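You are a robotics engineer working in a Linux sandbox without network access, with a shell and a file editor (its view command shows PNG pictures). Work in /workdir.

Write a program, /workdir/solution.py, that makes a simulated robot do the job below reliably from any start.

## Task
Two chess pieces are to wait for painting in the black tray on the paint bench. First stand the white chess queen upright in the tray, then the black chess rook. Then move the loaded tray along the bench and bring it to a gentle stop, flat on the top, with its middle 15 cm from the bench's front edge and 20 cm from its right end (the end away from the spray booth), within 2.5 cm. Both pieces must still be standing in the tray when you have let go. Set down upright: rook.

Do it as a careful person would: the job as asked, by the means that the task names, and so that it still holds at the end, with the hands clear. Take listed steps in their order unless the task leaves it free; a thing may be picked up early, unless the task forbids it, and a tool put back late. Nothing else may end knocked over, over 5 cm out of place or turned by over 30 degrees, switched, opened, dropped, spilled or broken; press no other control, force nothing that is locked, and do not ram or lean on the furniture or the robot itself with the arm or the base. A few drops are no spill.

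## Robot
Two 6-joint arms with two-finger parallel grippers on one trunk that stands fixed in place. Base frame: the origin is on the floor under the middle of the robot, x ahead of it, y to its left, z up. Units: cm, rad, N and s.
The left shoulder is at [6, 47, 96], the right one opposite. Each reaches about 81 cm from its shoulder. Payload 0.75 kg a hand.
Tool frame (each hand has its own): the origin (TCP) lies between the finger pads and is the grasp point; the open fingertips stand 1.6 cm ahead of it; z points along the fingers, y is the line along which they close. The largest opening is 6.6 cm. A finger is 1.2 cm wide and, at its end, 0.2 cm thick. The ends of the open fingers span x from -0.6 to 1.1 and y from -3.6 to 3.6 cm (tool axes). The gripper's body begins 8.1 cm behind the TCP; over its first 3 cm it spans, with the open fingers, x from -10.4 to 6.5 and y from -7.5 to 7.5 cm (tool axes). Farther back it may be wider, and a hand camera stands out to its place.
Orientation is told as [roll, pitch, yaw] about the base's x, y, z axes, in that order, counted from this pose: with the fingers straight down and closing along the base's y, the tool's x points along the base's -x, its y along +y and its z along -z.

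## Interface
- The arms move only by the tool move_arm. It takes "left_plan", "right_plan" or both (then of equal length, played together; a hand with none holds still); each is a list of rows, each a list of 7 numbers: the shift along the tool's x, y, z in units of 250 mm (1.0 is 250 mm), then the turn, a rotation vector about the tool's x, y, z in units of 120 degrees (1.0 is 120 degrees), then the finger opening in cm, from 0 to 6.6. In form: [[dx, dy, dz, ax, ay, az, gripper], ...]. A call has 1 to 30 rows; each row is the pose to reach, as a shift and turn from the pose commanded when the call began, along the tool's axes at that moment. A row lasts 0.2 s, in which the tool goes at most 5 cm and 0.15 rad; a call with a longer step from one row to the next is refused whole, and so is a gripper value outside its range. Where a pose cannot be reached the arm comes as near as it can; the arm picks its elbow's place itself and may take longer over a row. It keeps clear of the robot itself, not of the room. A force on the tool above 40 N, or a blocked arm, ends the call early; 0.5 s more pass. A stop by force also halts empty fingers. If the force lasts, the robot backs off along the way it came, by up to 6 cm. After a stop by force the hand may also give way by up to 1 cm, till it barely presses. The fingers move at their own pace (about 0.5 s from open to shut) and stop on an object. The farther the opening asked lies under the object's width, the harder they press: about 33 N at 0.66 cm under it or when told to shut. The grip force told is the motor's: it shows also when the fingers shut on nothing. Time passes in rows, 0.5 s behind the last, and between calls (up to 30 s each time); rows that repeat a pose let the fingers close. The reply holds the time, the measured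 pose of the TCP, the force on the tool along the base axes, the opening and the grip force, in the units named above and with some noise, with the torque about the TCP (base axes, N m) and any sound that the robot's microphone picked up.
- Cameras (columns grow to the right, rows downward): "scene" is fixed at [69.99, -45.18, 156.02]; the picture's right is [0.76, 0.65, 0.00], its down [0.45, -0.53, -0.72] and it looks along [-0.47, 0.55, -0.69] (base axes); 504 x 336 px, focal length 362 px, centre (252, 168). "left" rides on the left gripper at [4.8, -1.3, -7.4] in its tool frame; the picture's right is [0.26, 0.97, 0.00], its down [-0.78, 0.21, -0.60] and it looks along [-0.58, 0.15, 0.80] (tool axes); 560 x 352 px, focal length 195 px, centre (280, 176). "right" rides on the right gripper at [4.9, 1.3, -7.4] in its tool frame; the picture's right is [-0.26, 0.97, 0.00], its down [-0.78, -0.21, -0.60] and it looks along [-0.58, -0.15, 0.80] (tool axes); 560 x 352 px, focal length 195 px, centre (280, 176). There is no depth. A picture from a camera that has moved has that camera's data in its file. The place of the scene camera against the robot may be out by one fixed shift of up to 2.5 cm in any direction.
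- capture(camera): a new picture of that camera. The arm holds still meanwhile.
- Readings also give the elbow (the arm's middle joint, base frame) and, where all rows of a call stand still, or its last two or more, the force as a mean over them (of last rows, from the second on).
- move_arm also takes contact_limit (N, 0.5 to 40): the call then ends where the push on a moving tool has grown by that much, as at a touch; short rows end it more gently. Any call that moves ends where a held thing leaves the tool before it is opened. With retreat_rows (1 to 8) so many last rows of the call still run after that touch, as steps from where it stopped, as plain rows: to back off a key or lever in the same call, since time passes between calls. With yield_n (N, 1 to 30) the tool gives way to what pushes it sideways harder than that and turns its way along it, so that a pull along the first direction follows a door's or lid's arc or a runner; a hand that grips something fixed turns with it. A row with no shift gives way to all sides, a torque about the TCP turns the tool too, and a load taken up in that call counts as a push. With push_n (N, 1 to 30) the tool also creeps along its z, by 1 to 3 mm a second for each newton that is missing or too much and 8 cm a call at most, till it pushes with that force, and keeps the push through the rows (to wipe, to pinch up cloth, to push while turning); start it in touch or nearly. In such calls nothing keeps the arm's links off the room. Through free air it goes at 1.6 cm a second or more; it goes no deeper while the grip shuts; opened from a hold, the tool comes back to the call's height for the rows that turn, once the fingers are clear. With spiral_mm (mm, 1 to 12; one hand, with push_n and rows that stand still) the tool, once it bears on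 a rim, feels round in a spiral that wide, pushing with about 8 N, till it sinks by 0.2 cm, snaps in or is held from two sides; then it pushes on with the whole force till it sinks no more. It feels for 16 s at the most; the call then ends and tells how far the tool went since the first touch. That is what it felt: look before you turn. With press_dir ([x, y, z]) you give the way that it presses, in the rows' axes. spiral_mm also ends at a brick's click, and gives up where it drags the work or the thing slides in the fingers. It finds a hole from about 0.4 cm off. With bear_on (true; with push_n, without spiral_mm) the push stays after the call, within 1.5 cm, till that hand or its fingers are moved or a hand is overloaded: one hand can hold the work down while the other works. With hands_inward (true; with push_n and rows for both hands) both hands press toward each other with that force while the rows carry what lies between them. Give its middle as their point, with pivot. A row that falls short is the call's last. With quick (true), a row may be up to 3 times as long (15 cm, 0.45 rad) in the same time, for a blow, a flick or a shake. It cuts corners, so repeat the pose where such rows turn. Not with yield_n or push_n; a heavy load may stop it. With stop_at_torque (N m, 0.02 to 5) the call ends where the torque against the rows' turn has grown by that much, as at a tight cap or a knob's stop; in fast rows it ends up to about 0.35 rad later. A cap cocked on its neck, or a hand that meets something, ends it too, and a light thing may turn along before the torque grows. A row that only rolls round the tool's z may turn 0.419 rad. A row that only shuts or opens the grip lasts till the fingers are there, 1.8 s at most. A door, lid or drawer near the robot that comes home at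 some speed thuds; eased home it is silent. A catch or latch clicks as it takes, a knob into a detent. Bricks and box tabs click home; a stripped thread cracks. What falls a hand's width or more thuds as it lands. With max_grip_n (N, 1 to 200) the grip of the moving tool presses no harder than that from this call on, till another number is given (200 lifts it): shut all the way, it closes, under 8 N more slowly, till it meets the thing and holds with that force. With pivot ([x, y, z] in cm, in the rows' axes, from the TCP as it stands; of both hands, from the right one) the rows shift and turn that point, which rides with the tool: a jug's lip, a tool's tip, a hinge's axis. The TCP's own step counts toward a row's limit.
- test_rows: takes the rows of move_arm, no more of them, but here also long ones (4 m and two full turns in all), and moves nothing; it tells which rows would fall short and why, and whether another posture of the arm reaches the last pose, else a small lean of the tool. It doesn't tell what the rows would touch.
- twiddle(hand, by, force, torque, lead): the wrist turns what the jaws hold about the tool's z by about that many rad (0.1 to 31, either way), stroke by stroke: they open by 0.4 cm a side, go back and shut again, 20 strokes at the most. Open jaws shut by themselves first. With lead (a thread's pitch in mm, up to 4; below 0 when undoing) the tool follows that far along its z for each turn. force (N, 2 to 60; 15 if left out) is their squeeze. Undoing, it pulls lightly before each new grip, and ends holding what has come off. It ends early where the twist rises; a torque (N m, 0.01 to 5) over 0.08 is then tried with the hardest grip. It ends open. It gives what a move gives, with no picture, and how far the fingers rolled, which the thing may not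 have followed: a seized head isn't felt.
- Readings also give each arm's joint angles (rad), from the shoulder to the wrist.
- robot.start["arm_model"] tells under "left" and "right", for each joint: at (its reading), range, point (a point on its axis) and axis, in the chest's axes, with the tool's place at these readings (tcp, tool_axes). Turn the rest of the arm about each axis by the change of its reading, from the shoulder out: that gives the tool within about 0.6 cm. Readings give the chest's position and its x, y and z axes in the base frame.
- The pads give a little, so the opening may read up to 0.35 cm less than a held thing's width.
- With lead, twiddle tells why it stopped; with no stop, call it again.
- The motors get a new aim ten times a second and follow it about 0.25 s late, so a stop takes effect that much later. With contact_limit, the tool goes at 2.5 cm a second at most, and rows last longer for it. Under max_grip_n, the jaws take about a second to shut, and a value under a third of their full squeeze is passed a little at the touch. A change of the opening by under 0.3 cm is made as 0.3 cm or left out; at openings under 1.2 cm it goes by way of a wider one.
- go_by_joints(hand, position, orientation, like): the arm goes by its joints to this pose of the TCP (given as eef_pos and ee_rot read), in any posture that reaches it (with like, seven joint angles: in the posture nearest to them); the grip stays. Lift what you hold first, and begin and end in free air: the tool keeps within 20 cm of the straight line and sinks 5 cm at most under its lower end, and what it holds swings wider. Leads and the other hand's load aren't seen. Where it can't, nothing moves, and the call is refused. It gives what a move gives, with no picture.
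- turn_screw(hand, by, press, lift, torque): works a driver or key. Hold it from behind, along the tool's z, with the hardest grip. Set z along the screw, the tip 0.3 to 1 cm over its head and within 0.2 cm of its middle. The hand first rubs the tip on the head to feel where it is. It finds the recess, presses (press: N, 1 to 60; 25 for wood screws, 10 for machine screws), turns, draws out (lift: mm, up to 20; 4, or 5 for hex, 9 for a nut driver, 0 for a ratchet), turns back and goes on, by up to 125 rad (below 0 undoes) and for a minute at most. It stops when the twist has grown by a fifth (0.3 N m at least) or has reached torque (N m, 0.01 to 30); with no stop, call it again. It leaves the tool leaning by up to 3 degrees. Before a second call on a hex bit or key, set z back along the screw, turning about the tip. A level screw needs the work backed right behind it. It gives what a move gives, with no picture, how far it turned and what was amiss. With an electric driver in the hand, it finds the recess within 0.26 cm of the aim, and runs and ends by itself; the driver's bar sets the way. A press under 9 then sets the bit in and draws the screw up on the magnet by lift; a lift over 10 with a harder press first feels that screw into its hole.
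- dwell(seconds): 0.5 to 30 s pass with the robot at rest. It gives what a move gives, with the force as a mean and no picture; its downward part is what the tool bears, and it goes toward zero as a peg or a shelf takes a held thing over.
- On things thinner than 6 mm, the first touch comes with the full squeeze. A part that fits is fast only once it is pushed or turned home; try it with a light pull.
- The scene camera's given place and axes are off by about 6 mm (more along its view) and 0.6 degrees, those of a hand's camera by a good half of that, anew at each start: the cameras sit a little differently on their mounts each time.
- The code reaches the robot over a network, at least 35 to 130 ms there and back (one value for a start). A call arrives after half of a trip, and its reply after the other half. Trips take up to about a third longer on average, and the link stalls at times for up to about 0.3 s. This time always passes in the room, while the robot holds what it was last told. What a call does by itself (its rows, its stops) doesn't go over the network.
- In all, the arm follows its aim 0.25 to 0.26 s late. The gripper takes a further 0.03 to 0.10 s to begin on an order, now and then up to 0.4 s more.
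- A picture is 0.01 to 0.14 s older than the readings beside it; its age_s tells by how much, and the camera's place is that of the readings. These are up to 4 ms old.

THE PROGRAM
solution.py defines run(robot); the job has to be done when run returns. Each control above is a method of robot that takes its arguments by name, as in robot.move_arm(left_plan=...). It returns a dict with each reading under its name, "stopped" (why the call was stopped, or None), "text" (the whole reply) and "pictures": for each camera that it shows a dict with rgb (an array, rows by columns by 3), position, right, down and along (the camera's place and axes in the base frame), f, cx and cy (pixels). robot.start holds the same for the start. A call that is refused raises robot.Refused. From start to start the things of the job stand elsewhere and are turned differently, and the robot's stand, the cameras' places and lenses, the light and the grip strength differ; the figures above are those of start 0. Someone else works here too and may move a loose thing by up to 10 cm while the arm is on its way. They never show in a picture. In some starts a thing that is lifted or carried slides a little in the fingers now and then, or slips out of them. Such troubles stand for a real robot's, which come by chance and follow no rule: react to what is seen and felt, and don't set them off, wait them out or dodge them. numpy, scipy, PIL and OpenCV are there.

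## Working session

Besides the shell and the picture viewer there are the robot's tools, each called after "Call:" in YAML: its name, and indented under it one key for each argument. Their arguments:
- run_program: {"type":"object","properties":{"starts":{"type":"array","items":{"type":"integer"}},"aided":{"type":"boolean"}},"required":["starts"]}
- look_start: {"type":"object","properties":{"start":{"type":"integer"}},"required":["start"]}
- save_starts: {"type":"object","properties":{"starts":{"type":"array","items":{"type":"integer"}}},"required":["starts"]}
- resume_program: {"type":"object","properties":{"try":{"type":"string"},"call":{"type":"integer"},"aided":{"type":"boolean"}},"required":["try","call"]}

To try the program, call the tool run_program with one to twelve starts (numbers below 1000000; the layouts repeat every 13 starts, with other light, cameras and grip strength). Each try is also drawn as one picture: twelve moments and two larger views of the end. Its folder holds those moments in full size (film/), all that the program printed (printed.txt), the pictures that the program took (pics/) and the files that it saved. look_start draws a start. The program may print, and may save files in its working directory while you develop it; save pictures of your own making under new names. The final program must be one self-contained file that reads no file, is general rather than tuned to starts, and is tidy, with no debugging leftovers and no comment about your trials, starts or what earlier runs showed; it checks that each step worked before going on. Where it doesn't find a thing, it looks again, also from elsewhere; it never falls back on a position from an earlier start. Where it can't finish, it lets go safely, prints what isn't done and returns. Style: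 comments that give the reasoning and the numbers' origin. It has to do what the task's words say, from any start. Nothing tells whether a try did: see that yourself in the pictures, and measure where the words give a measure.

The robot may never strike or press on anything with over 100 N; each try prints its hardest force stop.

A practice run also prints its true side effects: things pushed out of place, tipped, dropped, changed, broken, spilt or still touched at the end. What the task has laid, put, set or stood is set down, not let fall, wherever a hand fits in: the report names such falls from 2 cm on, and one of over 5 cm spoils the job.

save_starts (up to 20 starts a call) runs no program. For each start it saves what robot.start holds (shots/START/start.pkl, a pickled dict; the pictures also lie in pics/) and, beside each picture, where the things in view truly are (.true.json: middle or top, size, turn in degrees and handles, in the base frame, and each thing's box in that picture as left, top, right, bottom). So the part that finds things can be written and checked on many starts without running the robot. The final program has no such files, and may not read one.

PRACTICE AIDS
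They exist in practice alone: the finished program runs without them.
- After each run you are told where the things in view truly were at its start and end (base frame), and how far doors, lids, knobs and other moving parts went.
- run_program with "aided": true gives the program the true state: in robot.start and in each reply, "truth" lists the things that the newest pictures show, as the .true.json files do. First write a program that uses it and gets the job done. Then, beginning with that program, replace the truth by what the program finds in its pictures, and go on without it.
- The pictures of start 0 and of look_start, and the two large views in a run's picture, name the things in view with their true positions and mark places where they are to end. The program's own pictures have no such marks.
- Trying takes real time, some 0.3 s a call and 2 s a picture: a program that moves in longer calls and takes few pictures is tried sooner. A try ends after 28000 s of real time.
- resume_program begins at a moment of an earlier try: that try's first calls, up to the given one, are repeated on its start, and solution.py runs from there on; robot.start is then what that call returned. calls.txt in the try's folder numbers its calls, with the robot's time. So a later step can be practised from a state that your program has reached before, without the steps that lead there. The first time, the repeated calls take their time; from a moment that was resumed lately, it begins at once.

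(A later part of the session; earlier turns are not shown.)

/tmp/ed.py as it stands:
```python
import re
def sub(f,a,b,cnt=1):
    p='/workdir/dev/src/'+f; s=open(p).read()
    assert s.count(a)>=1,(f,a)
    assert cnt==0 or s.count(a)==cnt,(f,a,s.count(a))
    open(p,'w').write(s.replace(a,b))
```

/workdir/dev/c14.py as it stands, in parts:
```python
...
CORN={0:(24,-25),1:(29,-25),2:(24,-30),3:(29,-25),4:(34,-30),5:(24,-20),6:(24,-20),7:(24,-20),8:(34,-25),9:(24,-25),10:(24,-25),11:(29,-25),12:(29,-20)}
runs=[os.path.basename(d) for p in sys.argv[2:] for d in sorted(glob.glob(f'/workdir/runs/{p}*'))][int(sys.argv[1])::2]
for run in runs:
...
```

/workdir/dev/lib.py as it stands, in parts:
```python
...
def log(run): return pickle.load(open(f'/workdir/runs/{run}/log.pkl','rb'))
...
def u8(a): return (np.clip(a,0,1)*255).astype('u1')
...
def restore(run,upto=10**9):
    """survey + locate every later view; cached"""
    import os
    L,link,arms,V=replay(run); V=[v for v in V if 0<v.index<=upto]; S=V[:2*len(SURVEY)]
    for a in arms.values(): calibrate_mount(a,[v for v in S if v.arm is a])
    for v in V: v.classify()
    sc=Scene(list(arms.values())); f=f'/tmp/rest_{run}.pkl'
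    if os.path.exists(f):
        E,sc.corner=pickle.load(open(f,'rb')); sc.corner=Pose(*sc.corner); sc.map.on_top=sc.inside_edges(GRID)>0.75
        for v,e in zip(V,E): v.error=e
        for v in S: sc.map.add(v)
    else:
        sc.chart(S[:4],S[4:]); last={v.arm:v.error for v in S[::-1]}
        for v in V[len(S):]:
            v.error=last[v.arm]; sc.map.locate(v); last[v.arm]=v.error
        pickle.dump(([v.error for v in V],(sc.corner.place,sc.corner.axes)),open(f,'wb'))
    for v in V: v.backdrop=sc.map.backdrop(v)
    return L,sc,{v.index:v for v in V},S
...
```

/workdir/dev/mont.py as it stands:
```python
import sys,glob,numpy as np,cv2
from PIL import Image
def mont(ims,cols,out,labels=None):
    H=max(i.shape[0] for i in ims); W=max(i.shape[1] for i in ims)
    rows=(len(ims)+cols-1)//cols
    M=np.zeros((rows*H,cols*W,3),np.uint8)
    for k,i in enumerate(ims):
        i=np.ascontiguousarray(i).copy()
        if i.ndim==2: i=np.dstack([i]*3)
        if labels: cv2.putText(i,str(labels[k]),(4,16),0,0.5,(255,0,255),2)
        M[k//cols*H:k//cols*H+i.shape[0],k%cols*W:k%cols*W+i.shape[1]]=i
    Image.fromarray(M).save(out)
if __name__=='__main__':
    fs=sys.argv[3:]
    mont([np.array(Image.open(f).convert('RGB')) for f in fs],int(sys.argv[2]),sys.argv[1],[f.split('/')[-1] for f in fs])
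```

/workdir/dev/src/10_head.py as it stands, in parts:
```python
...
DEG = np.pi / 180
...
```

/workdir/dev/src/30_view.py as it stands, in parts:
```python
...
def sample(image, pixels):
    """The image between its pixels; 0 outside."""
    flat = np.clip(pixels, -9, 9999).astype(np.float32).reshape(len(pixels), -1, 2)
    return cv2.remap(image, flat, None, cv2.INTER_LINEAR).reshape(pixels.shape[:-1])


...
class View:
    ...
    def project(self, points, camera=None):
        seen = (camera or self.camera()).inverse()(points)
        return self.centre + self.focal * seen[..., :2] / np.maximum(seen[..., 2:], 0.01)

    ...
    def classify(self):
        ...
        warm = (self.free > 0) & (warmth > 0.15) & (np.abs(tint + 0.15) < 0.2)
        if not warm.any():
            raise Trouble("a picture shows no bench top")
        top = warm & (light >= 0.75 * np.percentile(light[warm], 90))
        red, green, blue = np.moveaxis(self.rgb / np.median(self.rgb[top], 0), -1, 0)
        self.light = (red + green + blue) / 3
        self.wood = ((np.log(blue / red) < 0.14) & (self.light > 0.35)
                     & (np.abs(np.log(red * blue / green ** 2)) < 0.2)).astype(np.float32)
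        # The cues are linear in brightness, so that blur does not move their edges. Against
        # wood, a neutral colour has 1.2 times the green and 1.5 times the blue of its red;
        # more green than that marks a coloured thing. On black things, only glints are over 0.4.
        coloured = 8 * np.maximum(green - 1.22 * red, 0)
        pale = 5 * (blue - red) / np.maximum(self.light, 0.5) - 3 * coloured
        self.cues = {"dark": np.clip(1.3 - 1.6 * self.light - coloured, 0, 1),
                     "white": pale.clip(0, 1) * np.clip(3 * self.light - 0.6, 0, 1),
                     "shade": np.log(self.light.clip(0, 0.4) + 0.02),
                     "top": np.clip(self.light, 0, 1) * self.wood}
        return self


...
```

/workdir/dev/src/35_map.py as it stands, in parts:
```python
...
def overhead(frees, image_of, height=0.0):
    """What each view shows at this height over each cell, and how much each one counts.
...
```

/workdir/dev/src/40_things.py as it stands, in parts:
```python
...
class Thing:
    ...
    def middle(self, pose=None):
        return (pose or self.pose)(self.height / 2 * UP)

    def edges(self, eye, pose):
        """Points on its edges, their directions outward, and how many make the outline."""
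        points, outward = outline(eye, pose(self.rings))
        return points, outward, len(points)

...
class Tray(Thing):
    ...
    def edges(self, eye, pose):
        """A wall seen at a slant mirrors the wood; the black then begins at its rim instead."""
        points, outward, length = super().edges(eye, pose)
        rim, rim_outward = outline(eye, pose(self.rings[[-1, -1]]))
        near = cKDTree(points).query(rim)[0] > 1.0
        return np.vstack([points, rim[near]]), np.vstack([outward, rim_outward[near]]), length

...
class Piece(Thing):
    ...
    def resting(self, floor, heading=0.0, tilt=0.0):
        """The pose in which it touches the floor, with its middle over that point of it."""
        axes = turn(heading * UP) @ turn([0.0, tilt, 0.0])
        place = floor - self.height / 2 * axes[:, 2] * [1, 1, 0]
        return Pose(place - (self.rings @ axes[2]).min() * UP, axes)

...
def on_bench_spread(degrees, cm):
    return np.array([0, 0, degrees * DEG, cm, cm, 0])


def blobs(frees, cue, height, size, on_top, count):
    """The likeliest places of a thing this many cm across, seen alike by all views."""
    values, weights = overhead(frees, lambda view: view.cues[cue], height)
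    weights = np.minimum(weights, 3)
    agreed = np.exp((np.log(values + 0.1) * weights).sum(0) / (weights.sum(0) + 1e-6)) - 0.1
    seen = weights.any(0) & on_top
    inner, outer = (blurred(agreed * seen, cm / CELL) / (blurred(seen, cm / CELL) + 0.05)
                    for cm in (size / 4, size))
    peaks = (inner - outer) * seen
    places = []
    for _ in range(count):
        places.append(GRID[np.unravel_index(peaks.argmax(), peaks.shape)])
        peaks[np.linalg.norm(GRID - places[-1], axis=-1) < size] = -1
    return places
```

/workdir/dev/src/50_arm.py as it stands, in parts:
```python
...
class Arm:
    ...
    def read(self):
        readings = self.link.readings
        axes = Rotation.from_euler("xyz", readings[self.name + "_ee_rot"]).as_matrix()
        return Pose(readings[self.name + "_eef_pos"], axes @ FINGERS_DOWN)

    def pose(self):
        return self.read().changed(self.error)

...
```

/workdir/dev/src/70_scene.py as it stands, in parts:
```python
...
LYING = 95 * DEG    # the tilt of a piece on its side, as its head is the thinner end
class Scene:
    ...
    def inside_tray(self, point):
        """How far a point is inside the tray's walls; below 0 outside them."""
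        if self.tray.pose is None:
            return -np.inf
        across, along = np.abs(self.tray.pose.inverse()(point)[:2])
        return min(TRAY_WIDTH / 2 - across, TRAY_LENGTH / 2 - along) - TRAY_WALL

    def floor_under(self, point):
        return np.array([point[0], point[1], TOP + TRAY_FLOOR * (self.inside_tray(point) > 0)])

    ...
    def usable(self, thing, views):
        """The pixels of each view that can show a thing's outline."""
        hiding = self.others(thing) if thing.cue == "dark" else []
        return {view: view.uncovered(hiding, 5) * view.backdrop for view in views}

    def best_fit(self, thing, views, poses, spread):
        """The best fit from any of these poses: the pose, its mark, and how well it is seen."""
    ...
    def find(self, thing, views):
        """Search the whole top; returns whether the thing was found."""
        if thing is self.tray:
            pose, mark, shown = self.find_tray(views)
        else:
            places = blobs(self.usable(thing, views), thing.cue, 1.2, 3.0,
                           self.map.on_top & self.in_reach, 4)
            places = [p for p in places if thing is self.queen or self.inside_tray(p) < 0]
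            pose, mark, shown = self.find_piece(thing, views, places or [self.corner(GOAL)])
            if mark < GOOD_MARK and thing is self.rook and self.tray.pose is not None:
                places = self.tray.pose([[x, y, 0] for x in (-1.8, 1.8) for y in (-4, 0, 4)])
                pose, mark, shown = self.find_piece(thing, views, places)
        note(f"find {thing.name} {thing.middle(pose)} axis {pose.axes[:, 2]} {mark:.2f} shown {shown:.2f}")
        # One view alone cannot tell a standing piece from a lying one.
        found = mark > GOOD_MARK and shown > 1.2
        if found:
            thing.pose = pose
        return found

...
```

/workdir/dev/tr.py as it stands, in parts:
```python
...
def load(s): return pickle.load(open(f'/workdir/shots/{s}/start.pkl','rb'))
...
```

Call:
run_program:
  starts: [12023,39,42,44,45,47]
  aided: true

```text
start 12023: the program ran to its end; ended at 370 s after 166 calls; force stops 0; side effects: none; picture: runs/017_start12023/film.png
truly, at the start (base frame, cm): printed queen middle [40.1, -2.9, 92.9], turned -21.0 degrees; vat top [57.1, 13.7, 90.4], turned 90.0 degrees; printed rook middle [45.7, -5.7, 92.3], turned 76.0 degrees; resin vat middle [57.1, 13.7, 91.5], turned 90.0 degrees; paint bench front top top [43.5, 12.5, 90.0], turned -90.0 degrees; printed mount middle [56.1, -19.5, 91.0], turned 90.0 degrees; sponge middle [62.0, -10.0, 91.6]; paint bench second drawer middle [50.0, 7.3, 76.8], slid to 0.0 (shut 0.0, open 36.0)
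truly, at the end (base frame, cm): printed queen middle [45.0, -7.2, 93.3], turned 1.0 degrees; vat top [44.5, -4.9, 90.4], turned 94.0 degrees; printed rook middle [44.6, -2.0, 92.7], turned 79.0 degrees; resin vat middle [44.5, -4.9, 91.5], turned 94.0 degrees; paint bench front top top [43.5, 12.5, 90.0], turned -90.0 degrees; printed mount middle [56.1, -19.5, 91.0], turned 90.0 degrees
truly, parts that move: paint bench second drawer slides from 0 (shut) to 360 (open) mm: 0 at the start, 0 to 0 on the way, 0 at the end; spray cleaner trigger turns from 0 (shut) to 20 (open) degrees: -0 at the start, -0 to -0 on the way, -0 at the end
[34] TROUBLE the left arm was stopped: the held thing left the tool
[83] TROUBLE the rook is not where it was

start 39: the program ran to its end; ended at 330 s after 147 calls; force stops 0; side effects: chess piece tipped; chess piece was dropped, not set down; picture: runs/017_start39/film.png
truly, at the start (base frame, cm): printed queen middle [25.6, 10.1, 92.9], turned -157.0 degrees; vat top [45.9, 12.9, 90.4], turned 90.0 degrees; printed rook middle [42.1, -10.7, 92.3], turned 168.0 degrees; resin vat middle [45.9, 12.9, 91.5], turned 90.0 degrees; paint bench front top top [38.5, 12.5, 90.0], turned -90.0 degrees; printed mount middle [40.5, -19.5, 91.0], turned 90.0 degrees; sponge middle [57.0, -10.0, 91.6]; paint bench second drawer middle [45.0, 7.3, 76.8], slid to 0.0 (shut 0.0, open 36.0)
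truly, at the end (base frame, cm): printed queen middle [56.0, 9.5, 91.3], turned 117.0 degrees; vat top [54.6, 13.1, 90.4], turned 89.0 degrees; printed rook middle [42.1, -10.7, 92.3], turned 168.0 degrees; resin vat middle [54.6, 13.1, 91.5], turned 89.0 degrees; paint bench front top top [38.5, 12.5, 90.0], turned -90.0 degrees; printed mount middle [40.5, -19.5, 91.0], turned 90.0 degrees; spray booth power switch middle [54.9, 57.0, 120.9], turned to -11.0 degrees (shut -11.0, open 11.0)
truly, parts that move: paint bench second drawer slides from 0 (shut) to 360 (open) mm: 0 at the start, 0 to 0 on the way, 0 at the end; spray booth power switch turns from -11 (shut) to 11 (open) degrees: -11 at the start, -11 to -11 on the way, -11 at the end; spray cleaner trigger turns from 0 (shut) to 20 (open) degrees: -0 at the start, -0 to -0 on the way, -0 at the end
[34] TROUBLE the left arm was stopped: the held thing left the tool
[54] TROUBLE no hand can get at the queen
[72] TROUBLE no hand can get at the queen
[90] TROUBLE no hand can get at the queen
[108] TROUBLE no hand can get at the queen
[126] TROUBLE no hand can get at the queen
[144] TROUBLE no hand can get at the queen
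Not done: stand the queen in the tray.
Not done: stand the rook in the tray.
Not done: move the tray to its place.

start 42: the program ran to its end; ended at 271 s after 129 calls; force stops 0; side effects: none; picture: runs/017_start42/film.png
truly, at the start (base frame, cm): printed queen middle [41.1, -1.9, 92.9], turned -42.0 degrees; vat top [48.2, 10.3, 90.4], turned 90.0 degrees; printed rook middle [41.6, -8.3, 92.3], turned -168.0 degrees; resin vat middle [48.2, 10.3, 91.5], turned 90.0 degrees; paint bench front top top [43.5, 12.5, 90.0], turned -90.0 degrees; printed mount middle [55.0, -19.5, 91.0], turned 90.0 degrees; sponge middle [62.0, -10.0, 91.6]; paint bench second drawer middle [50.0, 7.3, 76.8], slid to 0.0 (shut 0.0, open 36.0)
truly, at the end (base frame, cm): printed queen middle [43.9, -7.6, 93.3], turned -48.0 degrees; vat top [44.6, -5.0, 90.4], turned 89.0 degrees; printed rook middle [45.0, -2.1, 92.7], turned 163.0 degrees; resin vat middle [44.6, -5.0, 91.5], turned 89.0 degrees; paint bench front top top [43.5, 12.5, 90.0], turned -90.0 degrees; printed mount middle [55.0, -19.5, 91.0], turned 90.0 degrees
truly, parts that move: paint bench second drawer slides from 0 (shut) to 360 (open) mm: 0 at the start, 0 to 0 on the way, 0 at the end; spray cleaner trigger turns from 0 (shut) to 20 (open) degrees: -0 at the start, -0 to -0 on the way, -0 at the end
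[60] TROUBLE the left arm was stopped: the held thing left the tool

start 44: the program ran to its end; ended at 391 s after 171 calls; force stops 0; side effects: none; picture: runs/017_start44/film.png
truly, at the start (base frame, cm): printed queen middle [48.4, 9.4, 92.9], turned -46.0 degrees; vat top [38.4, 18.6, 90.4], turned 90.0 degrees; printed rook middle [41.8, 1.8, 92.3], turned 151.0 degrees; resin vat middle [38.4, 18.6, 91.5], turned 90.0 degrees; paint bench front top top [38.5, 17.5, 90.0], turned -90.0 degrees; printed mount middle [52.4, -14.5, 91.0], turned 90.0 degrees; sponge middle [57.0, -5.0, 91.6]; paint bench second drawer middle [45.0, 12.3, 76.8], slid to 0.0 (shut 0.0, open 36.0)
truly, at the end (base frame, cm): printed queen middle [38.3, -2.5, 93.3], turned -54.0 degrees; vat top [39.2, 0.1, 90.4], turned 87.0 degrees; printed rook middle [39.3, 3.6, 92.7], turned -113.0 degrees; resin vat middle [39.2, 0.1, 91.5], turned 87.0 degrees; paint bench front top top [38.5, 17.5, 90.0], turned -90.0 degrees; printed mount middle [52.4, -14.5, 91.0], turned 90.0 degrees
truly, parts that move: paint bench second drawer slides from 0 (shut) to 360 (open) mm: 0 at the start, 0 to 0 on the way, 0 at the end; spray cleaner trigger turns from 0 (shut) to 20 (open) degrees: -0 at the start, -0 to -0 on the way, -0 at the end
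[56] TROUBLE the left arm was stopped: the held thing left the tool
[80] TROUBLE the queen is not where it was

start 45: the program ran to its end; ended at 323 s after 146 calls; force stops 0; side effects: chess piece tipped; chess piece was dropped, not set down; printed queen was let fall 7 cm into its place; picture: runs/017_start45/film.png
truly, at the start (base frame, cm): printed queen middle [46.5, 1.0, 92.9], turned -115.0 degrees; vat top [35.9, 32.6, 90.4], turned 90.0 degrees; printed rook middle [41.6, 0.7, 92.3], turned 82.0 degrees; resin vat middle [35.9, 32.6, 91.5], turned 90.0 degrees; paint bench front top top [38.5, 17.5, 90.0], turned -90.0 degrees; sponge middle [57.0, -5.0, 91.6]; spray cleaner trigger middle [72.0, 46.1, 108.0], turned to -0.0 degrees (shut 0.0, open 20.0); spray cleaner middle [72.0, 43.0, 101.2], turned -90.0 degrees; art brush middle [77.0, 19.5, 102.6], turned -172.0 degrees
truly, at the end (base frame, cm): printed queen middle [38.9, 34.2, 91.3], turned 152.0 degrees; vat top [35.9, 32.6, 90.4], turned 90.0 degrees; printed rook middle [41.6, 0.7, 92.3], turned 82.0 degrees; resin vat middle [35.9, 32.6, 91.5], turned 90.0 degrees; paint bench front top top [38.5, 17.5, 90.0], turned -90.0 degrees; printed mount middle [50.5, -14.5, 91.0], turned 90.0 degrees
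truly, parts that move: spray cleaner trigger turns from 0 (shut) to 20 (open) degrees: -0 at the start, -0 to -0 on the way, -0 at the end; paint bench second drawer slides from 0 (shut) to 360 (open) mm: 0 at the start, 0 to 0 on the way, 0 at the end
[34] TROUBLE the left arm was stopped: the held thing left the tool
[53] TROUBLE no hand can get at the queen
[71] TROUBLE no hand can get at the queen
[89] TROUBLE no hand can get at the queen
[107] TROUBLE no hand can get at the queen
[125] TROUBLE no hand can get at the queen
[143] TROUBLE no hand can get at the queen
Not done: stand the queen in the tray.
Not done: stand the rook in the tray.
Not done: move the tray to its place.

start 47: the program ran to its end; ended at 288 s after 134 calls; force stops 0; side effects: none; picture: runs/017_start47/film.png
truly, at the start (base frame, cm): printed queen middle [37.2, -3.0, 92.9], turned 117.0 degrees; vat top [55.4, 13.9, 90.4], turned 90.0 degrees; printed rook middle [35.9, 1.8, 92.3], turned 132.0 degrees; resin vat middle [55.4, 13.9, 91.5], turned 90.0 degrees; paint bench front top top [48.5, 12.5, 90.0], turned -90.0 degrees; printed mount middle [48.7, -19.5, 91.0], turned 90.0 degrees; paint bench second drawer middle [55.0, 7.3, 76.8], slid to 0.0 (shut 0.0, open 36.0)
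truly, at the end (base frame, cm): printed queen middle [37.2, -3.0, 92.9], turned 117.0 degrees; vat top [55.4, 13.9, 90.4], turned 90.0 degrees; printed rook middle [35.9, 1.8, 92.3], turned 132.0 degrees; resin vat middle [55.4, 13.9, 91.5], turned 90.0 degrees; paint bench front top top [48.5, 12.5, 90.0], turned -90.0 degrees; printed mount middle [48.7, -19.5, 91.0], turned 90.0 degrees
truly, parts that move: paint bench second drawer slides from 0 (shut) to 360 (open) mm: 0 at the start, 0 to 0 on the way, 0 at the end; spray cleaner trigger turns from 0 (shut) to 20 (open) degrees: -0 at the start, -0 to -0 on the way, -0 at the end
[24] TROUBLE no hand can get at the queen
[41] TROUBLE no hand can get at the queen
[59] TROUBLE no hand can get at the queen
[77] TROUBLE no hand can get at the queen
[95] TROUBLE no hand can get at the queen
[113] TROUBLE no hand can get at the queen
[131] TROUBLE no hand can get at the queen
Not done: stand the queen in the tray.
Not done: stand the rook in the tray.
Not done: move the tray to its place.
```

```bash
cd /workdir/runs; head -12 017_start47/notes.txt | cut -c1-150; for r in 12023 39 42 44 45; do echo == $r; grep -A14 FAULT 017_start$r/notes.txt | grep -v "glance\|look " | cut -c1-130; done
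```

```text
[24] corner [ 34.26 -25.87  90.  ] 1.3
[24] find tray [55.41 13.71 91.5 ] axis [0. 0. 1.] 0.88 shown 6.29
[24]   hypothesis 0 [68.55 20.81 92.9 ] 0.25 shown 5.98
[24]   hypothesis 95 [69.78 21.58 91.18] 0.46 shown 6.00
[24]   hypothesis 60 [68.58 20.13 90.87] 0.70 shown 6.00
[24] find queen [68.58 20.13 90.87] axis [-0.83 -0.44  0.35] 0.70 shown 6.00
[24]   hypothesis 0 [35.82  1.45 92.3 ] 0.82 shown 3.90
[24] find rook [35.82  1.45 92.3 ] axis [0. 0. 1.] 0.82 shown 3.90
[24] way 0.0 cost inf
[24] way 20.0 cost inf
[24] TROUBLE no hand can get at the queen
[41] follow tray [-0.01 -0.03] 0.87 shown 5.46
== 12023
[31] FAULT drop after 17 rows, tilt 25
[34] TROUBLE the left arm was stopped: the held thing left the tool
[55] follow tray [ 0.   -0.03] 0.84 shown 5.68
[55] follow queen [-0.22  0.88] 0.27 shown 6.56
[55]   hypothesis 0 [59.93 10.57 93.3 ] 0.85 shown 6.61
[55] find queen [59.93 10.57 93.3 ] axis [0. 0. 1.] 0.85 shown 6.61
[55] follow rook [ 0.03 -0.03] 0.80 shown 6.46
[55] way 0.0 cost 1.90
[55] plan queen left lean 45 head -15 strain 0.25 tilt 0.0
== 39
[31] FAULT drop after 16 rows, tilt -30
[34] TROUBLE the left arm was stopped: the held thing left the tool
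[54] follow tray [2.7  0.46] 0.15 shown 5.23
[54] find tray [54.65 13.1  91.5 ] axis [0. 0. 1.] 0.81 shown 5.66
[54] follow queen [1.85 0.01] 0.03 shown 6.00
[54]   hypothesis 0 [57.64 10.97 93.3 ] 0.31 shown 6.85
[54]   hypothesis 95 [55.76  9.59 91.58] 0.94 shown 6.99
[54] find queen [55.76  9.59 91.58] axis [-0.73 -0.68 -0.09] 0.94 shown 6.99
[54] follow rook [0.06 0.02] 0.80 shown 5.10
[54] way 0.0 cost inf
[54] way 20.0 cost inf
[54] TROUBLE no hand can get at the queen
[72] follow tray [ 0.01 -0.01] 0.83 shown 5.80
[72] follow queen [ 0.07 -0.01] 0.94 shown 6.92
[72] follow rook [-0.03 -0.  ] 0.80 shown 5.46
== 42
[57] FAULT drop after 11 rows, tilt 25
[60] TROUBLE the left arm was stopped: the held thing left the tool
[79] follow tray [0.03 0.05] 0.84 shown 5.63
[79] follow queen [-0.03  0.02] 0.91 shown 7.00
[79] follow rook [ 0.52 -1.18] 0.23 shown 4.75
[79]   hypothesis 0 [39.44  1.7  92.3 ] 0.81 shown 5.24
[79] find rook [39.44  1.7  92.3 ] axis [0. 0. 1.] 0.81 shown 5.24
[79] way 0.0 cost 0.73
[79] plan rook left lean 25 head 0 strain 0.64 tilt 0.0
[83] follow rook [-0.02 -0.01] 0.61 shown 0.81
== 44
[53] FAULT drop after 6 rows, tilt 40
[56] TROUBLE the left arm was stopped: the held thing left the tool
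[76] follow tray [0.21 0.01] 0.71 shown 3.55
[76] follow queen [ 0.08 -0.03] 0.75 shown 4.24
[76] follow rook [-1.47  2.52] 0.01 shown 3.48
[76]   hypothesis 0 [51.71  7.51 92.3 ] 0.32 shown 7.00
[76]   hypothesis 95 [51.67  9.11 91.12] 0.73 shown 6.81
[76] find rook [51.67  9.11 91.12] axis [ 0.24  0.97 -0.09] 0.73 shown 6.81
[76] way 0.0 cost 7.63
[76] plan rook left lean 47 head -104 strain 0.85 tilt 0.0
[80] TROUBLE the queen is not where it was
[101] follow tray [0.03 0.02] 0.73 shown 3.79
[101] follow queen [-0.04  0.02] 0.76 shown 4.29
== 45
[31] FAULT drop after 24 rows, tilt 25
[34] TROUBLE the left arm was stopped: the held thing left the tool
[53] follow tray [-0.05 -0.03] 0.76 shown 2.20
[53] follow queen [0.02 3.33] 0.35 shown 2.38
[53]   hypothesis 0 [58.33 26.06 92.9 ] 0.26 shown 4.54
[53]   hypothesis 95 [38.78 34.14 91.58] 0.95 shown 2.89
[53] find queen [38.78 34.14 91.58] axis [ 0.16  0.98 -0.09] 0.95 shown 2.89
[53] follow rook [0.01 0.03] 0.81 shown 5.21
[53] way 0.0 cost inf
[53] way 20.0 cost inf
[53] TROUBLE no hand can get at the queen
[71] follow tray [0.05 0.04] 0.74 shown 2.12
[71] follow queen [-0.04  0.01] 0.95 shown 2.77
[71] follow rook [-0.    0.02] 0.80 shown 5.16
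```

```bash
cd /workdir/dev; cat > c17.py <<'EOF'
from lib import *
run=sys.argv[1]
L,sc,V,S=restore(run,24)
frees=sc.usable(sc.queen,S)
print(blobs(frees,'white',1.2,3.0,sc.map.on_top&sc.in_reach,8))
values, weights = overhead(frees, lambda view: view.cues['white'], 1.2); weights=np.minimum(weights,3)
agreed = np.exp((np.log(values + 0.1) * weights).sum(0) / (weights.sum(0) + 1e-6)) - 0.1
ims=[S[i].raw for i in(1,2,5)]+[np.dstack([u8(S[i].cues['white'])]*3) for i in (1,2)]+[np.dstack([u8(agreed)]*3)]
mont(ims,3,'m1.png',list('abcdef'))
EOF
python3 c17.py 017_start47
```

```text
[array([84.5 , 43.25, 90.  ]), array([68.5, 20. , 90. ]), array([83.75, 54.5 , 90.  ]), array([77.25, 56.25, 90.  ]), array([37. , -3.5, 90. ]), array([49.25, 51.25, 90.  ]), array([48.75, 54.25, 90.  ]), array([66. , 50.5, 90. ])]
```

View /workdir/dev/m1.png

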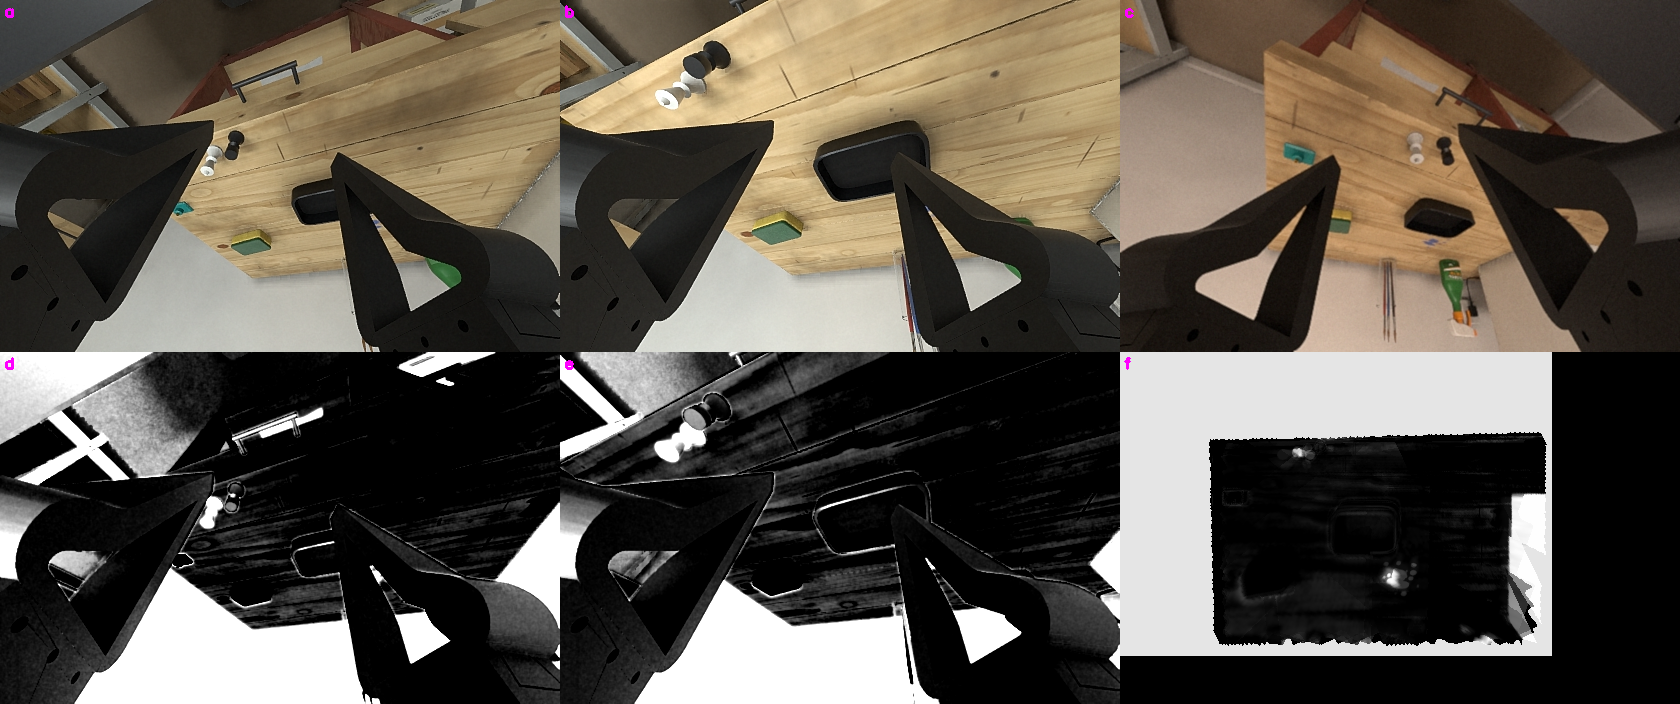

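```bash
cd /workdir/dev; rm -f /tmp/rest_*; sed -i "s/rest_{run}.pkl/rest_{run}_{upto}.pkl/" lib.py; cat > /tmp/e7.py <<'EOF'
exec(open('/tmp/ed.py').read())
sub('40_things.py','''    peaks = (inner - outer) * seen
''','''    # Counting the surroundings double keeps the corners of larger things out.
    peaks = np.where(seen, inner - 2 * outer, -9)
''')
sub('40_things.py','< size] = -1','< size] = -9')
sub('30_view.py','''        coloured = 8 * np.maximum(green - 1.22 * red, 0)
''','''        coloured = 8 * np.maximum(green - 1.22 * red, 0)
        self.rel = (red, green, blue)
''')
EOF
python3 /tmp/e7.py; cat > c18.py <<'EOF'
import lib; from lib import *
import os
lib.note=lambda t:None
runs=[os.path.basename(d) for p in sys.argv[2:] for d in sorted(glob.glob(f'/workdir/runs/{p}*'))][int(sys.argv[1])::2]
for run in runs:
    L=log(run); idx=[i for i,(n,k,r) in enumerate(L) if n=='capture'][7]
    L,sc,V,S=restore(run,idx); T={t['name']:np.array(t['centre']) for t in L[0][2]['truth']}
    sc.find(sc.tray,S); out=[run]
    for th in(sc.queen,sc.rook):
        t=T['printed '+th.name]; fr=sc.usable(th,S)
        P=blobs(fr,th.cue,1.2,3.0,sc.map.on_top&sc.in_reach,8); d=[np.linalg.norm((p-t)[:2]) for p in P]; rank=int(np.argmin(d))
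        false=[p for p,x in zip(P,d) if x>6 and (th is sc.queen or sc.inside_tray(p)<0)][:4]
        up=sc.best_fit(th,S,[th.resting(sc.floor_under(p)) for p in false],on_bench_spread(0,1.2))
        ly=sc.best_fit(th,S,[th.resting(sc.floor_under(p),h*DEG,LYING) for p in false for h in range(0,360,90)],on_bench_spread(30,1.2))
        tr=sc.best_fit(th,S,[th.resting(sc.floor_under(P[rank]))],on_bench_spread(0,1.2)); th.pose=tr[0]
        out.append(f'{th.name[0]} rank {rank} d {d[rank]:.1f} true {tr[1]:.2f}/{tr[2]:.1f} false up {up[1]:.2f}/{up[2]:.1f} ly {ly[1]:.2f}/{ly[2]:.1f} {th.middle(ly[0])[:2].round()}')
    print(' | '.join(out),flush=True)
EOF
export OMP_NUM_THREADS=1 OPENBLAS_NUM_THREADS=1; (python3 c18.py 0 017 016 015 > /tmp/o0 2>&1 & python3 c18.py 1 017 016 015 > /tmp/o1 2>&1; wait); cat /tmp/o0 /tmp/o1
```

```text
Traceback (most recent call last):
  File "/workdir/dev/c18.py", line 7, in <module>
    L,sc,V,S=restore(run,idx); T={t['name']:np.array(t['centre']) for t in L[0][2]['truth']}
                                                     ~^^^^^^^^^^
KeyError: 'centre'
Traceback (most recent call last):
  File "/workdir/dev/c18.py", line 7, in <module>
    L,sc,V,S=restore(run,idx); T={t['name']:np.array(t['centre']) for t in L[0][2]['truth']}
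                                                     ~^^^^^^^^^^
KeyError: 'centre'
```

```bash
cd /workdir/dev; sed -i "s/for t in L\[0\]\[2\]\['truth'\]}/for _,_,r in L[:idx] for t in r.get('truth',[]) if 'centre' in t}/" c18.py
export OMP_NUM_THREADS=1 OPENBLAS_NUM_THREADS=1; (python3 c18.py 0 017 016 015 > /tmp/o0 2>&1 & python3 c18.py 1 017 016 015 > /tmp/o1 2>&1; wait); cat /tmp/o0 /tmp/o1
```

```text
017_start12023 | q rank 0 d 0.7 true 0.84/4.0 false up 0.14/4.0 ly 0.37/4.0 [65. 20.] | r rank 0 d 0.7 true 0.81/4.8 false up 0.16/3.4 ly 0.16/4.1 [ 63. -21.]
017_start42 | q rank 0 d 0.6 true 0.81/6.2 false up 0.20/6.0 ly 0.49/6.1 [63. 20.] | r rank 0 d 1.0 true 0.81/5.0 false up 0.20/3.2 ly 0.26/3.9 [76. 40.]
017_start45 | q rank 0 d 0.4 true 0.88/6.3 false up 0.23/5.3 ly 0.48/5.3 [59. 25.] | r rank 0 d 0.1 true 0.80/5.3 false up 0.20/2.7 ly 0.24/3.5 [70. 43.]
016_start1001 | q rank 0 d 0.4 true 0.88/2.5 false up 0.40/2.6 ly 0.44/4.3 [59. 21.] | r rank 0 d 0.2 true 0.80/5.6 false up 0.18/2.4 ly 0.21/2.8 [69. 38.]
016_start11021 | q rank 0 d 0.4 true 0.90/5.6 false up 0.39/3.1 ly 0.54/5.0 [60. 20.] | r rank 0 d 0.4 true 0.84/6.6 false up 0.23/2.9 ly 0.21/3.5 [ 58. -21.]
016_start2003 | q rank 0 d 0.4 true 0.87/8.0 false up 0.22/5.5 ly 0.50/5.1 [63. 21.] | r rank 0 d 0.5 true 0.74/5.6 false up 0.17/3.4 ly 0.21/3.5 [77. 33.]
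016_start4007 | q rank 0 d 0.4 true 0.79/4.3 false up 0.22/5.5 ly 0.48/5.2 [63. 20.] | r rank 0 d 0.7 true 0.76/4.7 false up 0.21/1.7 ly 0.23/2.2 [74. 37.]
016_start6011 | q rank 0 d 0.2 true 0.84/6.2 false up 0.23/4.9 ly 0.47/5.0 [58. 25.] | r rank 0 d 0.2 true 0.79/4.5 false up 0.13/4.0 ly 0.12/3.8 [48. 20.]
016_start8015 | q rank 0 d 0.2 true 0.89/6.6 false up 0.23/4.8 ly 0.45/4.6 [59. 25.] | r rank 0 d 0.0 true 0.73/4.1 false up 0.19/4.1 ly 0.19/4.3 [ 59. -16.]
015_start27 | q rank 0 d 0.4 true 0.81/8.0 false up 0.23/5.9 ly 0.46/5.6 [63. 20.] | r rank 0 d 0.2 true 0.74/5.5 false up 0.28/2.4 ly 0.39/2.9 [76. 40.]
015_start30 | q rank 0 d 0.2 true 0.85/6.3 false up 0.23/6.0 ly 0.49/6.2 [68. 16.] | r rank 0 d 0.3 true 0.71/6.9 false up 0.23/2.1 ly 0.27/3.0 [81. 36.]
015_start32 | q rank 0 d 0.4 true 0.86/5.8 false up 0.22/4.7 ly 0.45/4.6 [59. 25.] | r rank 0 d 0.2 true 0.79/4.2 false up 0.18/4.1 ly 0.15/4.4 [48. 18.]
015_start35 | q rank 0 d 0.6 true 0.87/5.0 false up 0.29/3.9 ly 0.46/4.2 [58. 21.] | r rank 0 d 0.5 true 0.81/3.4 false up 0.19/1.7 ly 0.36/1.5 [41. 16.]
017_start39 | q rank 0 d 0.1 true 0.85/2.7 false up 0.22/4.2 ly 0.43/4.3 [58. 21.] | r rank 0 d 0.1 true 0.80/5.4 false up 0.17/2.5 ly 0.22/2.7 [69. 38.]
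017_start44 | q rank 0 d 0.2 true 0.89/6.5 false up 0.24/4.9 ly 0.48/5.1 [59. 25.] | r rank 0 d 0.2 true 0.81/4.7 false up 0.19/2.3 ly 0.21/2.9 [70. 43.]
017_start47 | q rank 2 d 0.5 true 0.69/3.5 false up 0.25/6.0 ly 0.45/6.0 [69. 20.] | r rank 0 d 0.3 true 0.84/3.4 false up 0.11/7.0 ly 0.22/7.0 [66. -5.]
016_start10019 | q rank 0 d 0.6 true 0.87/5.6 false up 0.23/5.6 ly 0.51/5.5 [59. 20.] | r rank 0 d 0.3 true 0.81/3.0 false up 0.19/3.5 ly 0.24/4.1 [70. 39.]
016_start12023 | q rank 0 d 0.7 true 0.83/4.0 false up 0.14/4.0 ly 0.37/4.0 [65. 21.] | r rank 0 d 0.7 true 0.80/4.9 false up 0.16/3.4 ly 0.16/4.2 [ 63. -21.]
016_start3005 | q rank 0 d 0.2 true 0.86/2.3 false up 0.23/5.9 ly 0.44/6.0 [58. 15.] | r rank 0 d 0.2 true 0.81/4.2 false up 0.20/3.6 ly 0.23/3.9 [69. 33.]
016_start5009 | q rank 0 d 0.2 true 0.82/6.3 false up 0.22/6.0 ly 0.47/6.5 [68. 15.] | r rank 0 d 0.4 true 0.64/6.9 false up 0.24/2.0 ly 0.30/2.9 [81. 36.]
016_start7013 | q rank 0 d 0.4 true 0.88/6.0 false up 0.24/4.7 ly 0.50/5.1 [59. 25.] | r rank 0 d 0.2 true 0.82/4.1 false up 0.18/2.2 ly 0.21/3.0 [70. 42.]
016_start9017 | q rank 0 d 0.5 true 0.81/3.5 false up 0.20/5.9 ly 0.50/6.0 [68. 20.] | r rank 0 d 0.3 true 0.80/3.5 false up 0.22/2.1 ly 0.28/2.8 [81. 41.]
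015_start29 | q rank 0 d 0.6 true 0.81/4.5 false up 0.23/5.6 ly 0.48/5.6 [63. 19.] | r rank 0 d 1.0 true 0.81/4.5 false up 0.22/1.8 ly 0.24/2.4 [76. 39.]
015_start31 | q rank 0 d 0.2 true 0.83/6.5 false up 0.22/4.8 ly 0.47/5.1 [59. 25.] | r rank 0 d 0.2 true 0.78/4.7 false up 0.21/2.3 ly 0.23/3.0 [71. 44.]
015_start34 | q rank 1 d 0.5 true 0.84/3.6 false up 0.20/5.9 ly 0.50/6.0 [68. 20.] | r rank 0 d 0.3 true 0.82/3.4 false up 0.23/2.0 ly 0.26/3.1 [81. 41.]
015_start36 | q rank 0 d 0.7 true 0.87/5.4 false up 0.38/3.8 ly 0.52/4.7 [60. 20.] | r rank 0 d 0.4 true 0.78/6.3 false up 0.22/2.4 ly 0.24/2.8 [69. 38.]
```

```bash
cd /workdir/dev; cat > c19.py <<'EOF'
import lib; from lib import *
lib.note=lambda t:None
for run,st in(('017_start47',(68.5,20)),('016_start11021',(59,20.3)),('015_start27',(63,20)),('016_start7013',(58.7,25))):
    L=log(run); idx=[i for i,(n,k,r) in enumerate(L) if n=='capture'][7]
    L,sc,V,S=restore(run,idx); T={t['name']:np.array(t['centre']) for _,_,r in L[:idx] for t in r.get('truth',[]) if 'centre' in t}
    sc.find(sc.queen,S); q=sc.queen
    for nm,pts in(('stain',np.array([[st[0]+a,st[1]+b,90] for a in np.arange(-2,2,.3) for b in np.arange(-2,2,.3)])),('queen',q.pose([[0,0,z] for z in np.arange(0,5,.1)]))):
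        for side in(0,1):
            rows=[]
            for v in S[4*side:4*side+4]:
                px=v.project(pts)[None]; ok=(sample(v.free,px)[0]>.9)&(sample(v.cues['white'],px)[0]>.5)
                r,g,b=(sample(c,px)[0][ok] for c in v.rel); rows+=list(zip(r,g/r,b/r,b/g))
            if rows: print(run[-6:],nm,side,len(rows),*[np.percentile(np.array(rows)[:,k],[10,50,90]) for k in range(4)])
EOF
python3 c19.py
```

```text
tart47 stain 0 243 [0.39 0.65 1.08] [1.03 1.16 1.33] [1.16 1.78 2.5 ] [1.13 1.55 1.88]
tart47 stain 1 326 [0.54 0.65 0.85] [1.01 1.06 1.16] [1.14 1.4  1.82] [1.13 1.31 1.58]
tart47 queen 0 100 [0.63 0.96 1.39] [1.05 1.14 1.16] [1.2  1.46 1.54] [1.14 1.29 1.34]
tart47 queen 1 66 [0.98 1.09 1.31] [1.07 1.08 1.09] [1.12 1.19 1.27] [1.05 1.11 1.16]
t11021 stain 0 174 [0.32 0.42 0.7 ] [1.07 1.21 1.35] [1.33 1.95 2.52] [1.24 1.6  1.86]
t11021 stain 1 173 [0.36 0.52 0.84] [1.04 1.19 1.3 ] [1.25 1.95 2.35] [1.21 1.63 1.81]
t11021 queen 0 84 [0.78 0.98 1.18] [1.06 1.11 1.14] [1.23 1.37 1.5 ] [1.17 1.22 1.31]
t11021 queen 1 190 [0.84 0.96 1.16] [1.09 1.13 1.15] [1.3  1.44 1.51] [1.2  1.27 1.31]
tart27 stain 0 201 [0.38 0.74 1.05] [1.02 1.1  1.38] [1.13 1.54 2.68] [1.11 1.4  1.97]
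tart27 stain 1 227 [0.52 0.64 0.88] [1.   1.07 1.18] [1.15 1.44 2.03] [1.14 1.34 1.73]
tart27 queen 0 200 [0.77 1.   1.2 ] [1.08 1.14 1.16] [1.3  1.46 1.53] [1.19 1.28 1.32]
tart27 queen 1 170 [0.86 1.05 1.2 ] [1.03 1.08 1.11] [1.12 1.23 1.38] [1.06 1.14 1.24]
rt7013 stain 0 297 [0.34 0.52 0.96] [1.03 1.21 1.37] [1.16 2.   2.69] [1.13 1.66 1.95]
rt7013 stain 1 346 [0.51 0.74 0.93] [1.02 1.09 1.23] [1.15 1.49 2.16] [1.12 1.37 1.75]
rt7013 queen 0 150 [0.71 0.96 1.22] [1.06 1.14 1.15] [1.26 1.45 1.53] [1.18 1.28 1.32]
rt7013 queen 1 150 [0.75 0.9  1.14] [1.1  1.14 1.16] [1.35 1.46 1.52] [1.22 1.29 1.32]
```

```bash
cd /workdir/dev; cat > /tmp/e8.py <<'EOF'
exec(open('/tmp/ed.py').read())
sub('30_view.py','''        coloured = 8 * np.maximum(green - 1.22 * red, 0)
        self.rel = (red, green, blue)
''','''        coloured = 8 * np.maximum(green - 1.22 * red, blue - 1.35 * green).clip(0)
''')
sub('30_view.py','''        # The cues are linear in brightness, so that blur does not move their edges. Against
        # wood, a neutral colour has 1.2 times the green and 1.5 times the blue of its red;
        # more green than that marks a coloured thing. On black things, only glints are over 0.4.
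''','''        # The cues are linear in brightness, so that blur does not move their edges. Against
        # wood, a neutral colour has red, green and blue as 1 to 1.15 to 1.5; bigger steps mark
        # a coloured thing or a paint stain. On black things, only glints are brighter than 0.4.
''')
sub('70_scene.py','self.map.on_top & self.in_reach, 4)','self.map.on_top & self.in_reach, 6)')
EOF
python3 /tmp/e8.py
export OMP_NUM_THREADS=1 OPENBLAS_NUM_THREADS=1; (python3 c18.py 0 017 016 > /tmp/o0 2>&1 & python3 c18.py 1 017 016 > /tmp/o1 2>&1; wait); cat /tmp/o0 /tmp/o1 | cut -d'|' -f1,2
```

```text
017_start12023 | q rank 0 d 0.7 true 0.84/4.0 false up 0.13/4.0 ly 0.28/4.0 [66. 21.] 
017_start42 | q rank 0 d 0.6 true 0.81/6.2 false up 0.19/5.9 ly 0.35/6.5 [65. 19.] 
017_start45 | q rank 0 d 0.4 true 0.88/6.3 false up 0.15/2.3 ly 0.31/3.1 [74. 48.] 
016_start1001 | q rank 0 d 0.4 true 0.87/2.5 false up 0.40/2.6 ly 0.28/5.1 [80. 15.] 
016_start11021 | q rank 0 d 0.4 true 0.90/5.6 false up 0.39/3.1 ly 0.37/6.1 [79. 14.] 
016_start2003 | q rank 0 d 0.4 true 0.87/8.0 false up 0.17/5.5 ly 0.37/5.5 [65. 19.] 
016_start4007 | q rank 0 d 0.4 true 0.79/4.3 false up 0.19/5.5 ly 0.38/5.8 [65. 19.] 
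016_start6011 | q rank 0 d 0.2 true 0.84/6.2 false up 0.16/2.8 ly 0.36/2.6 [73. 48.] 
016_start8015 | q rank 0 d 0.2 true 0.89/6.6 false up 0.54/0.4 ly 0.26/1.8 [75. 47.] 
017_start39 | q rank 0 d 0.1 true 0.85/2.7 false up 0.62/0.7 ly 0.31/2.7 [74. 43.] 
017_start44 | q rank 0 d 0.2 true 0.89/6.5 false up 0.20/2.6 ly 0.25/4.4 [81. 25.] 
017_start47 | q rank 1 d 0.5 true 0.69/3.5 false up 0.16/6.0 ly 0.39/6.0 [69. 20.] 
016_start10019 | q rank 0 d 0.6 true 0.87/5.6 false up 0.29/3.7 ly 0.42/4.1 [74. 43.] 
016_start12023 | q rank 0 d 0.7 true 0.83/4.0 false up 0.14/4.0 ly 0.29/4.0 [66. 21.] 
016_start3005 | q rank 0 d 0.2 true 0.86/2.3 false up 0.33/3.9 ly 0.36/4.9 [81. 12.] 
016_start5009 | q rank 0 d 0.2 true 0.82/6.3 false up 0.20/6.5 ly 0.40/6.7 [70. 15.] 
016_start7013 | q rank 0 d 0.4 true 0.88/6.0 false up 0.29/1.3 ly 0.38/2.5 [74. 48.] 
016_start9017 | q rank 0 d 0.5 true 0.81/3.5 false up 0.18/5.8 ly 0.39/6.0 [70. 19.] 
```

```bash
cd /workdir/runs; grep "^\[\(80\|10[1-9]\|11[0-9]\)\]" 017_start44/notes.txt | cut -c1-110 | head -30; echo; cat 01[567]*/notes.txt | grep glance | awk '{n=$3; m=$(NF-2); s=$NF; if (s>0.5 && m<0.5) print}' | sort -k3,3 | cut -c1-80 | head -50
```

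```text
[80] glance tray [0.89 0.84] 0.52 shown 0.25
[80] glance queen [-1.69 -0.97] 0.55 shown 0.50
[80] TROUBLE the queen is not where it was
[101] follow tray [0.03 0.02] 0.73 shown 3.79
[101] follow queen [-0.04  0.02] 0.76 shown 4.29
[101] follow rook [0.01 0.01] 0.73 shown 6.83
[101] way 0.0 cost 7.62
[101] plan rook left lean 47 head -104 strain 0.85 tilt 0.0
[105] glance tray [1.29 0.96] 0.57 shown 0.27
[105] glance queen [-1.87 -1.11] 0.56 shown 0.48
[105] follow rook [0.19 0.45] 0.74 shown 0.92
[107] look not located
[107] glance tray [1.52 0.72] 0.30 shown 0.14
[107] glance queen [0. 0.] 0.00 shown 0.00
[107] follow rook [-0.05 -0.19] 0.60 shown 0.70
[107] at pick [0.17 0.17 0.03] F [5.8, -1.4, 5.9]
[108] grip 1.32
[108] put lean -48 head -165 strain 0.93 at [34. -0. 90.]
[112] glance tray [0.04 0.12] 0.80 shown 0.38
[112] glance queen [-0.14 -0.03] 0.95 shown 0.81
[114] touch [ 0.07 -0.01 -0.59] F [-0.45, -3.74, 8.0] w 1.32
[115] touch [ 0.   -0.01  0.  ] F [-0.38, -4.38, 9.21] w 1.32
[115] down at [ 0.14 -0.05  0.26]

[27] glance rook [1.99 0.51] 0.29 shown 0.74
```

```bash
cd /workdir/dev; cat > c20.py <<'EOF'
import sys,glob,pickle,numpy as np
np.set_printoptions(precision=1,suppress=True)
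for d in sorted(sum((glob.glob(f'/workdir/runs/{p}*') for p in sys.argv[1:]),[])):
    L=pickle.load(open(d+'/log.pkl','rb')); last={}; ev=[]; w={'left':6.6,'right':6.6}
    for i,(n,k,r) in enumerate(L):
        if n!='move_arm': continue
        a='left' if 'left_plan' in k else 'right'; T={t['name']:t for t in r.get('truth',[])}
        kind='push' if 'push_n' in k else 'shut' if 'max_grip_n' in k else 'open' if r[a+'_width']>w[a]+.5 else 'slide' if r[a+'_width']<1.1 else 'carry' if r[a+'_width']<2.4 else 'free'
        w[a]=r[a+'_width']
        if 'resin vat' not in T: continue
        t=T['resin vat']; y=np.radians(t['yaw']-90); Rm=np.array([[np.cos(y),np.sin(y)],[-np.sin(y),np.cos(y)]])
        for nm in('printed queen','printed rook'):
            if nm not in T: continue
            rel=Rm@(np.array(T[nm]['centre'])-t['centre'])[:2]; inside=abs(rel[0])<5 and abs(rel[1])<7.5 and T[nm]['centre'][2]<93.9
            if inside and nm in last and np.linalg.norm(rel-last[nm])>0.35: ev.append(f'[{i}]{kind} {nm[8]}{rel-last[nm]}')
            if inside: last[nm]=rel
            else: last.pop(nm,None)
    if ev: print(d.split('/')[-1],' '.join(ev))
EOF
python3 c20.py 011 013 014 015 016
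```

```text
011_start14 [89]slide q[ 0.4 -0.1]
011_start15 [69]slide q[-0.7  0.3] [69]slide r[-0.2  0.5]
011_start18 [70]slide q[-1.  -0.1] [70]slide r[-0.2  0.7]
011_start19 [72]slide q[-0.5  0. ] [72]slide r[-0.   0.4]
011_start21 [69]slide q[ 0.8 -0.1] [69]slide r[0.3 0.7]
011_start22 [72]slide q[-0.7  0.3] [72]slide r[-0.   0.4]
011_start23 [68]slide q[ 0.7 -0.1] [68]slide r[0.2 0.3]
011_start24 [69]slide q[ 0.7 -0. ]
011_start25 [121]slide q[-0.4 -0.2]
013_start26 [77]slide q[0.8 0. ]
013_start28 [82]slide q[-1.   0.1] [82]slide r[-0.2  0.4]
013_start33 [104]slide r[0.2 0.4] [105]slide q[-0.4 -0.4]
014_start33 [133]slide r[0.3 0.4]
015_start31 [106]slide q[-0.5 -0. ] [106]slide r[-0.3  0.3]
015_start32 [81]slide q[-0.5 -0. ] [81]slide r[-0.2  0.5]
015_start35 [106]slide q[-0.7  0.1]
016_start1001 [78]slide q[0.7 1. ] [78]slide r[0.1 1.2]
016_start3005 [80]slide q[-0.5 -0.1] [81]slide q[-1.1  0.3] [81]slide r[-0.3  0.5]
016_start6011 [78]slide q[-0.5 -0. ] [78]slide r[-0.1  0.6]
016_start7013 [78]slide q[-0.5 -0. ] [79]slide q[-0.8 -0. ] [79]slide r[-0.1  0.4]
016_start8015 [102]slide r[0.2 0.4] [103]slide q[-0.3  0.3] [103]slide r[0.  0.4]
```

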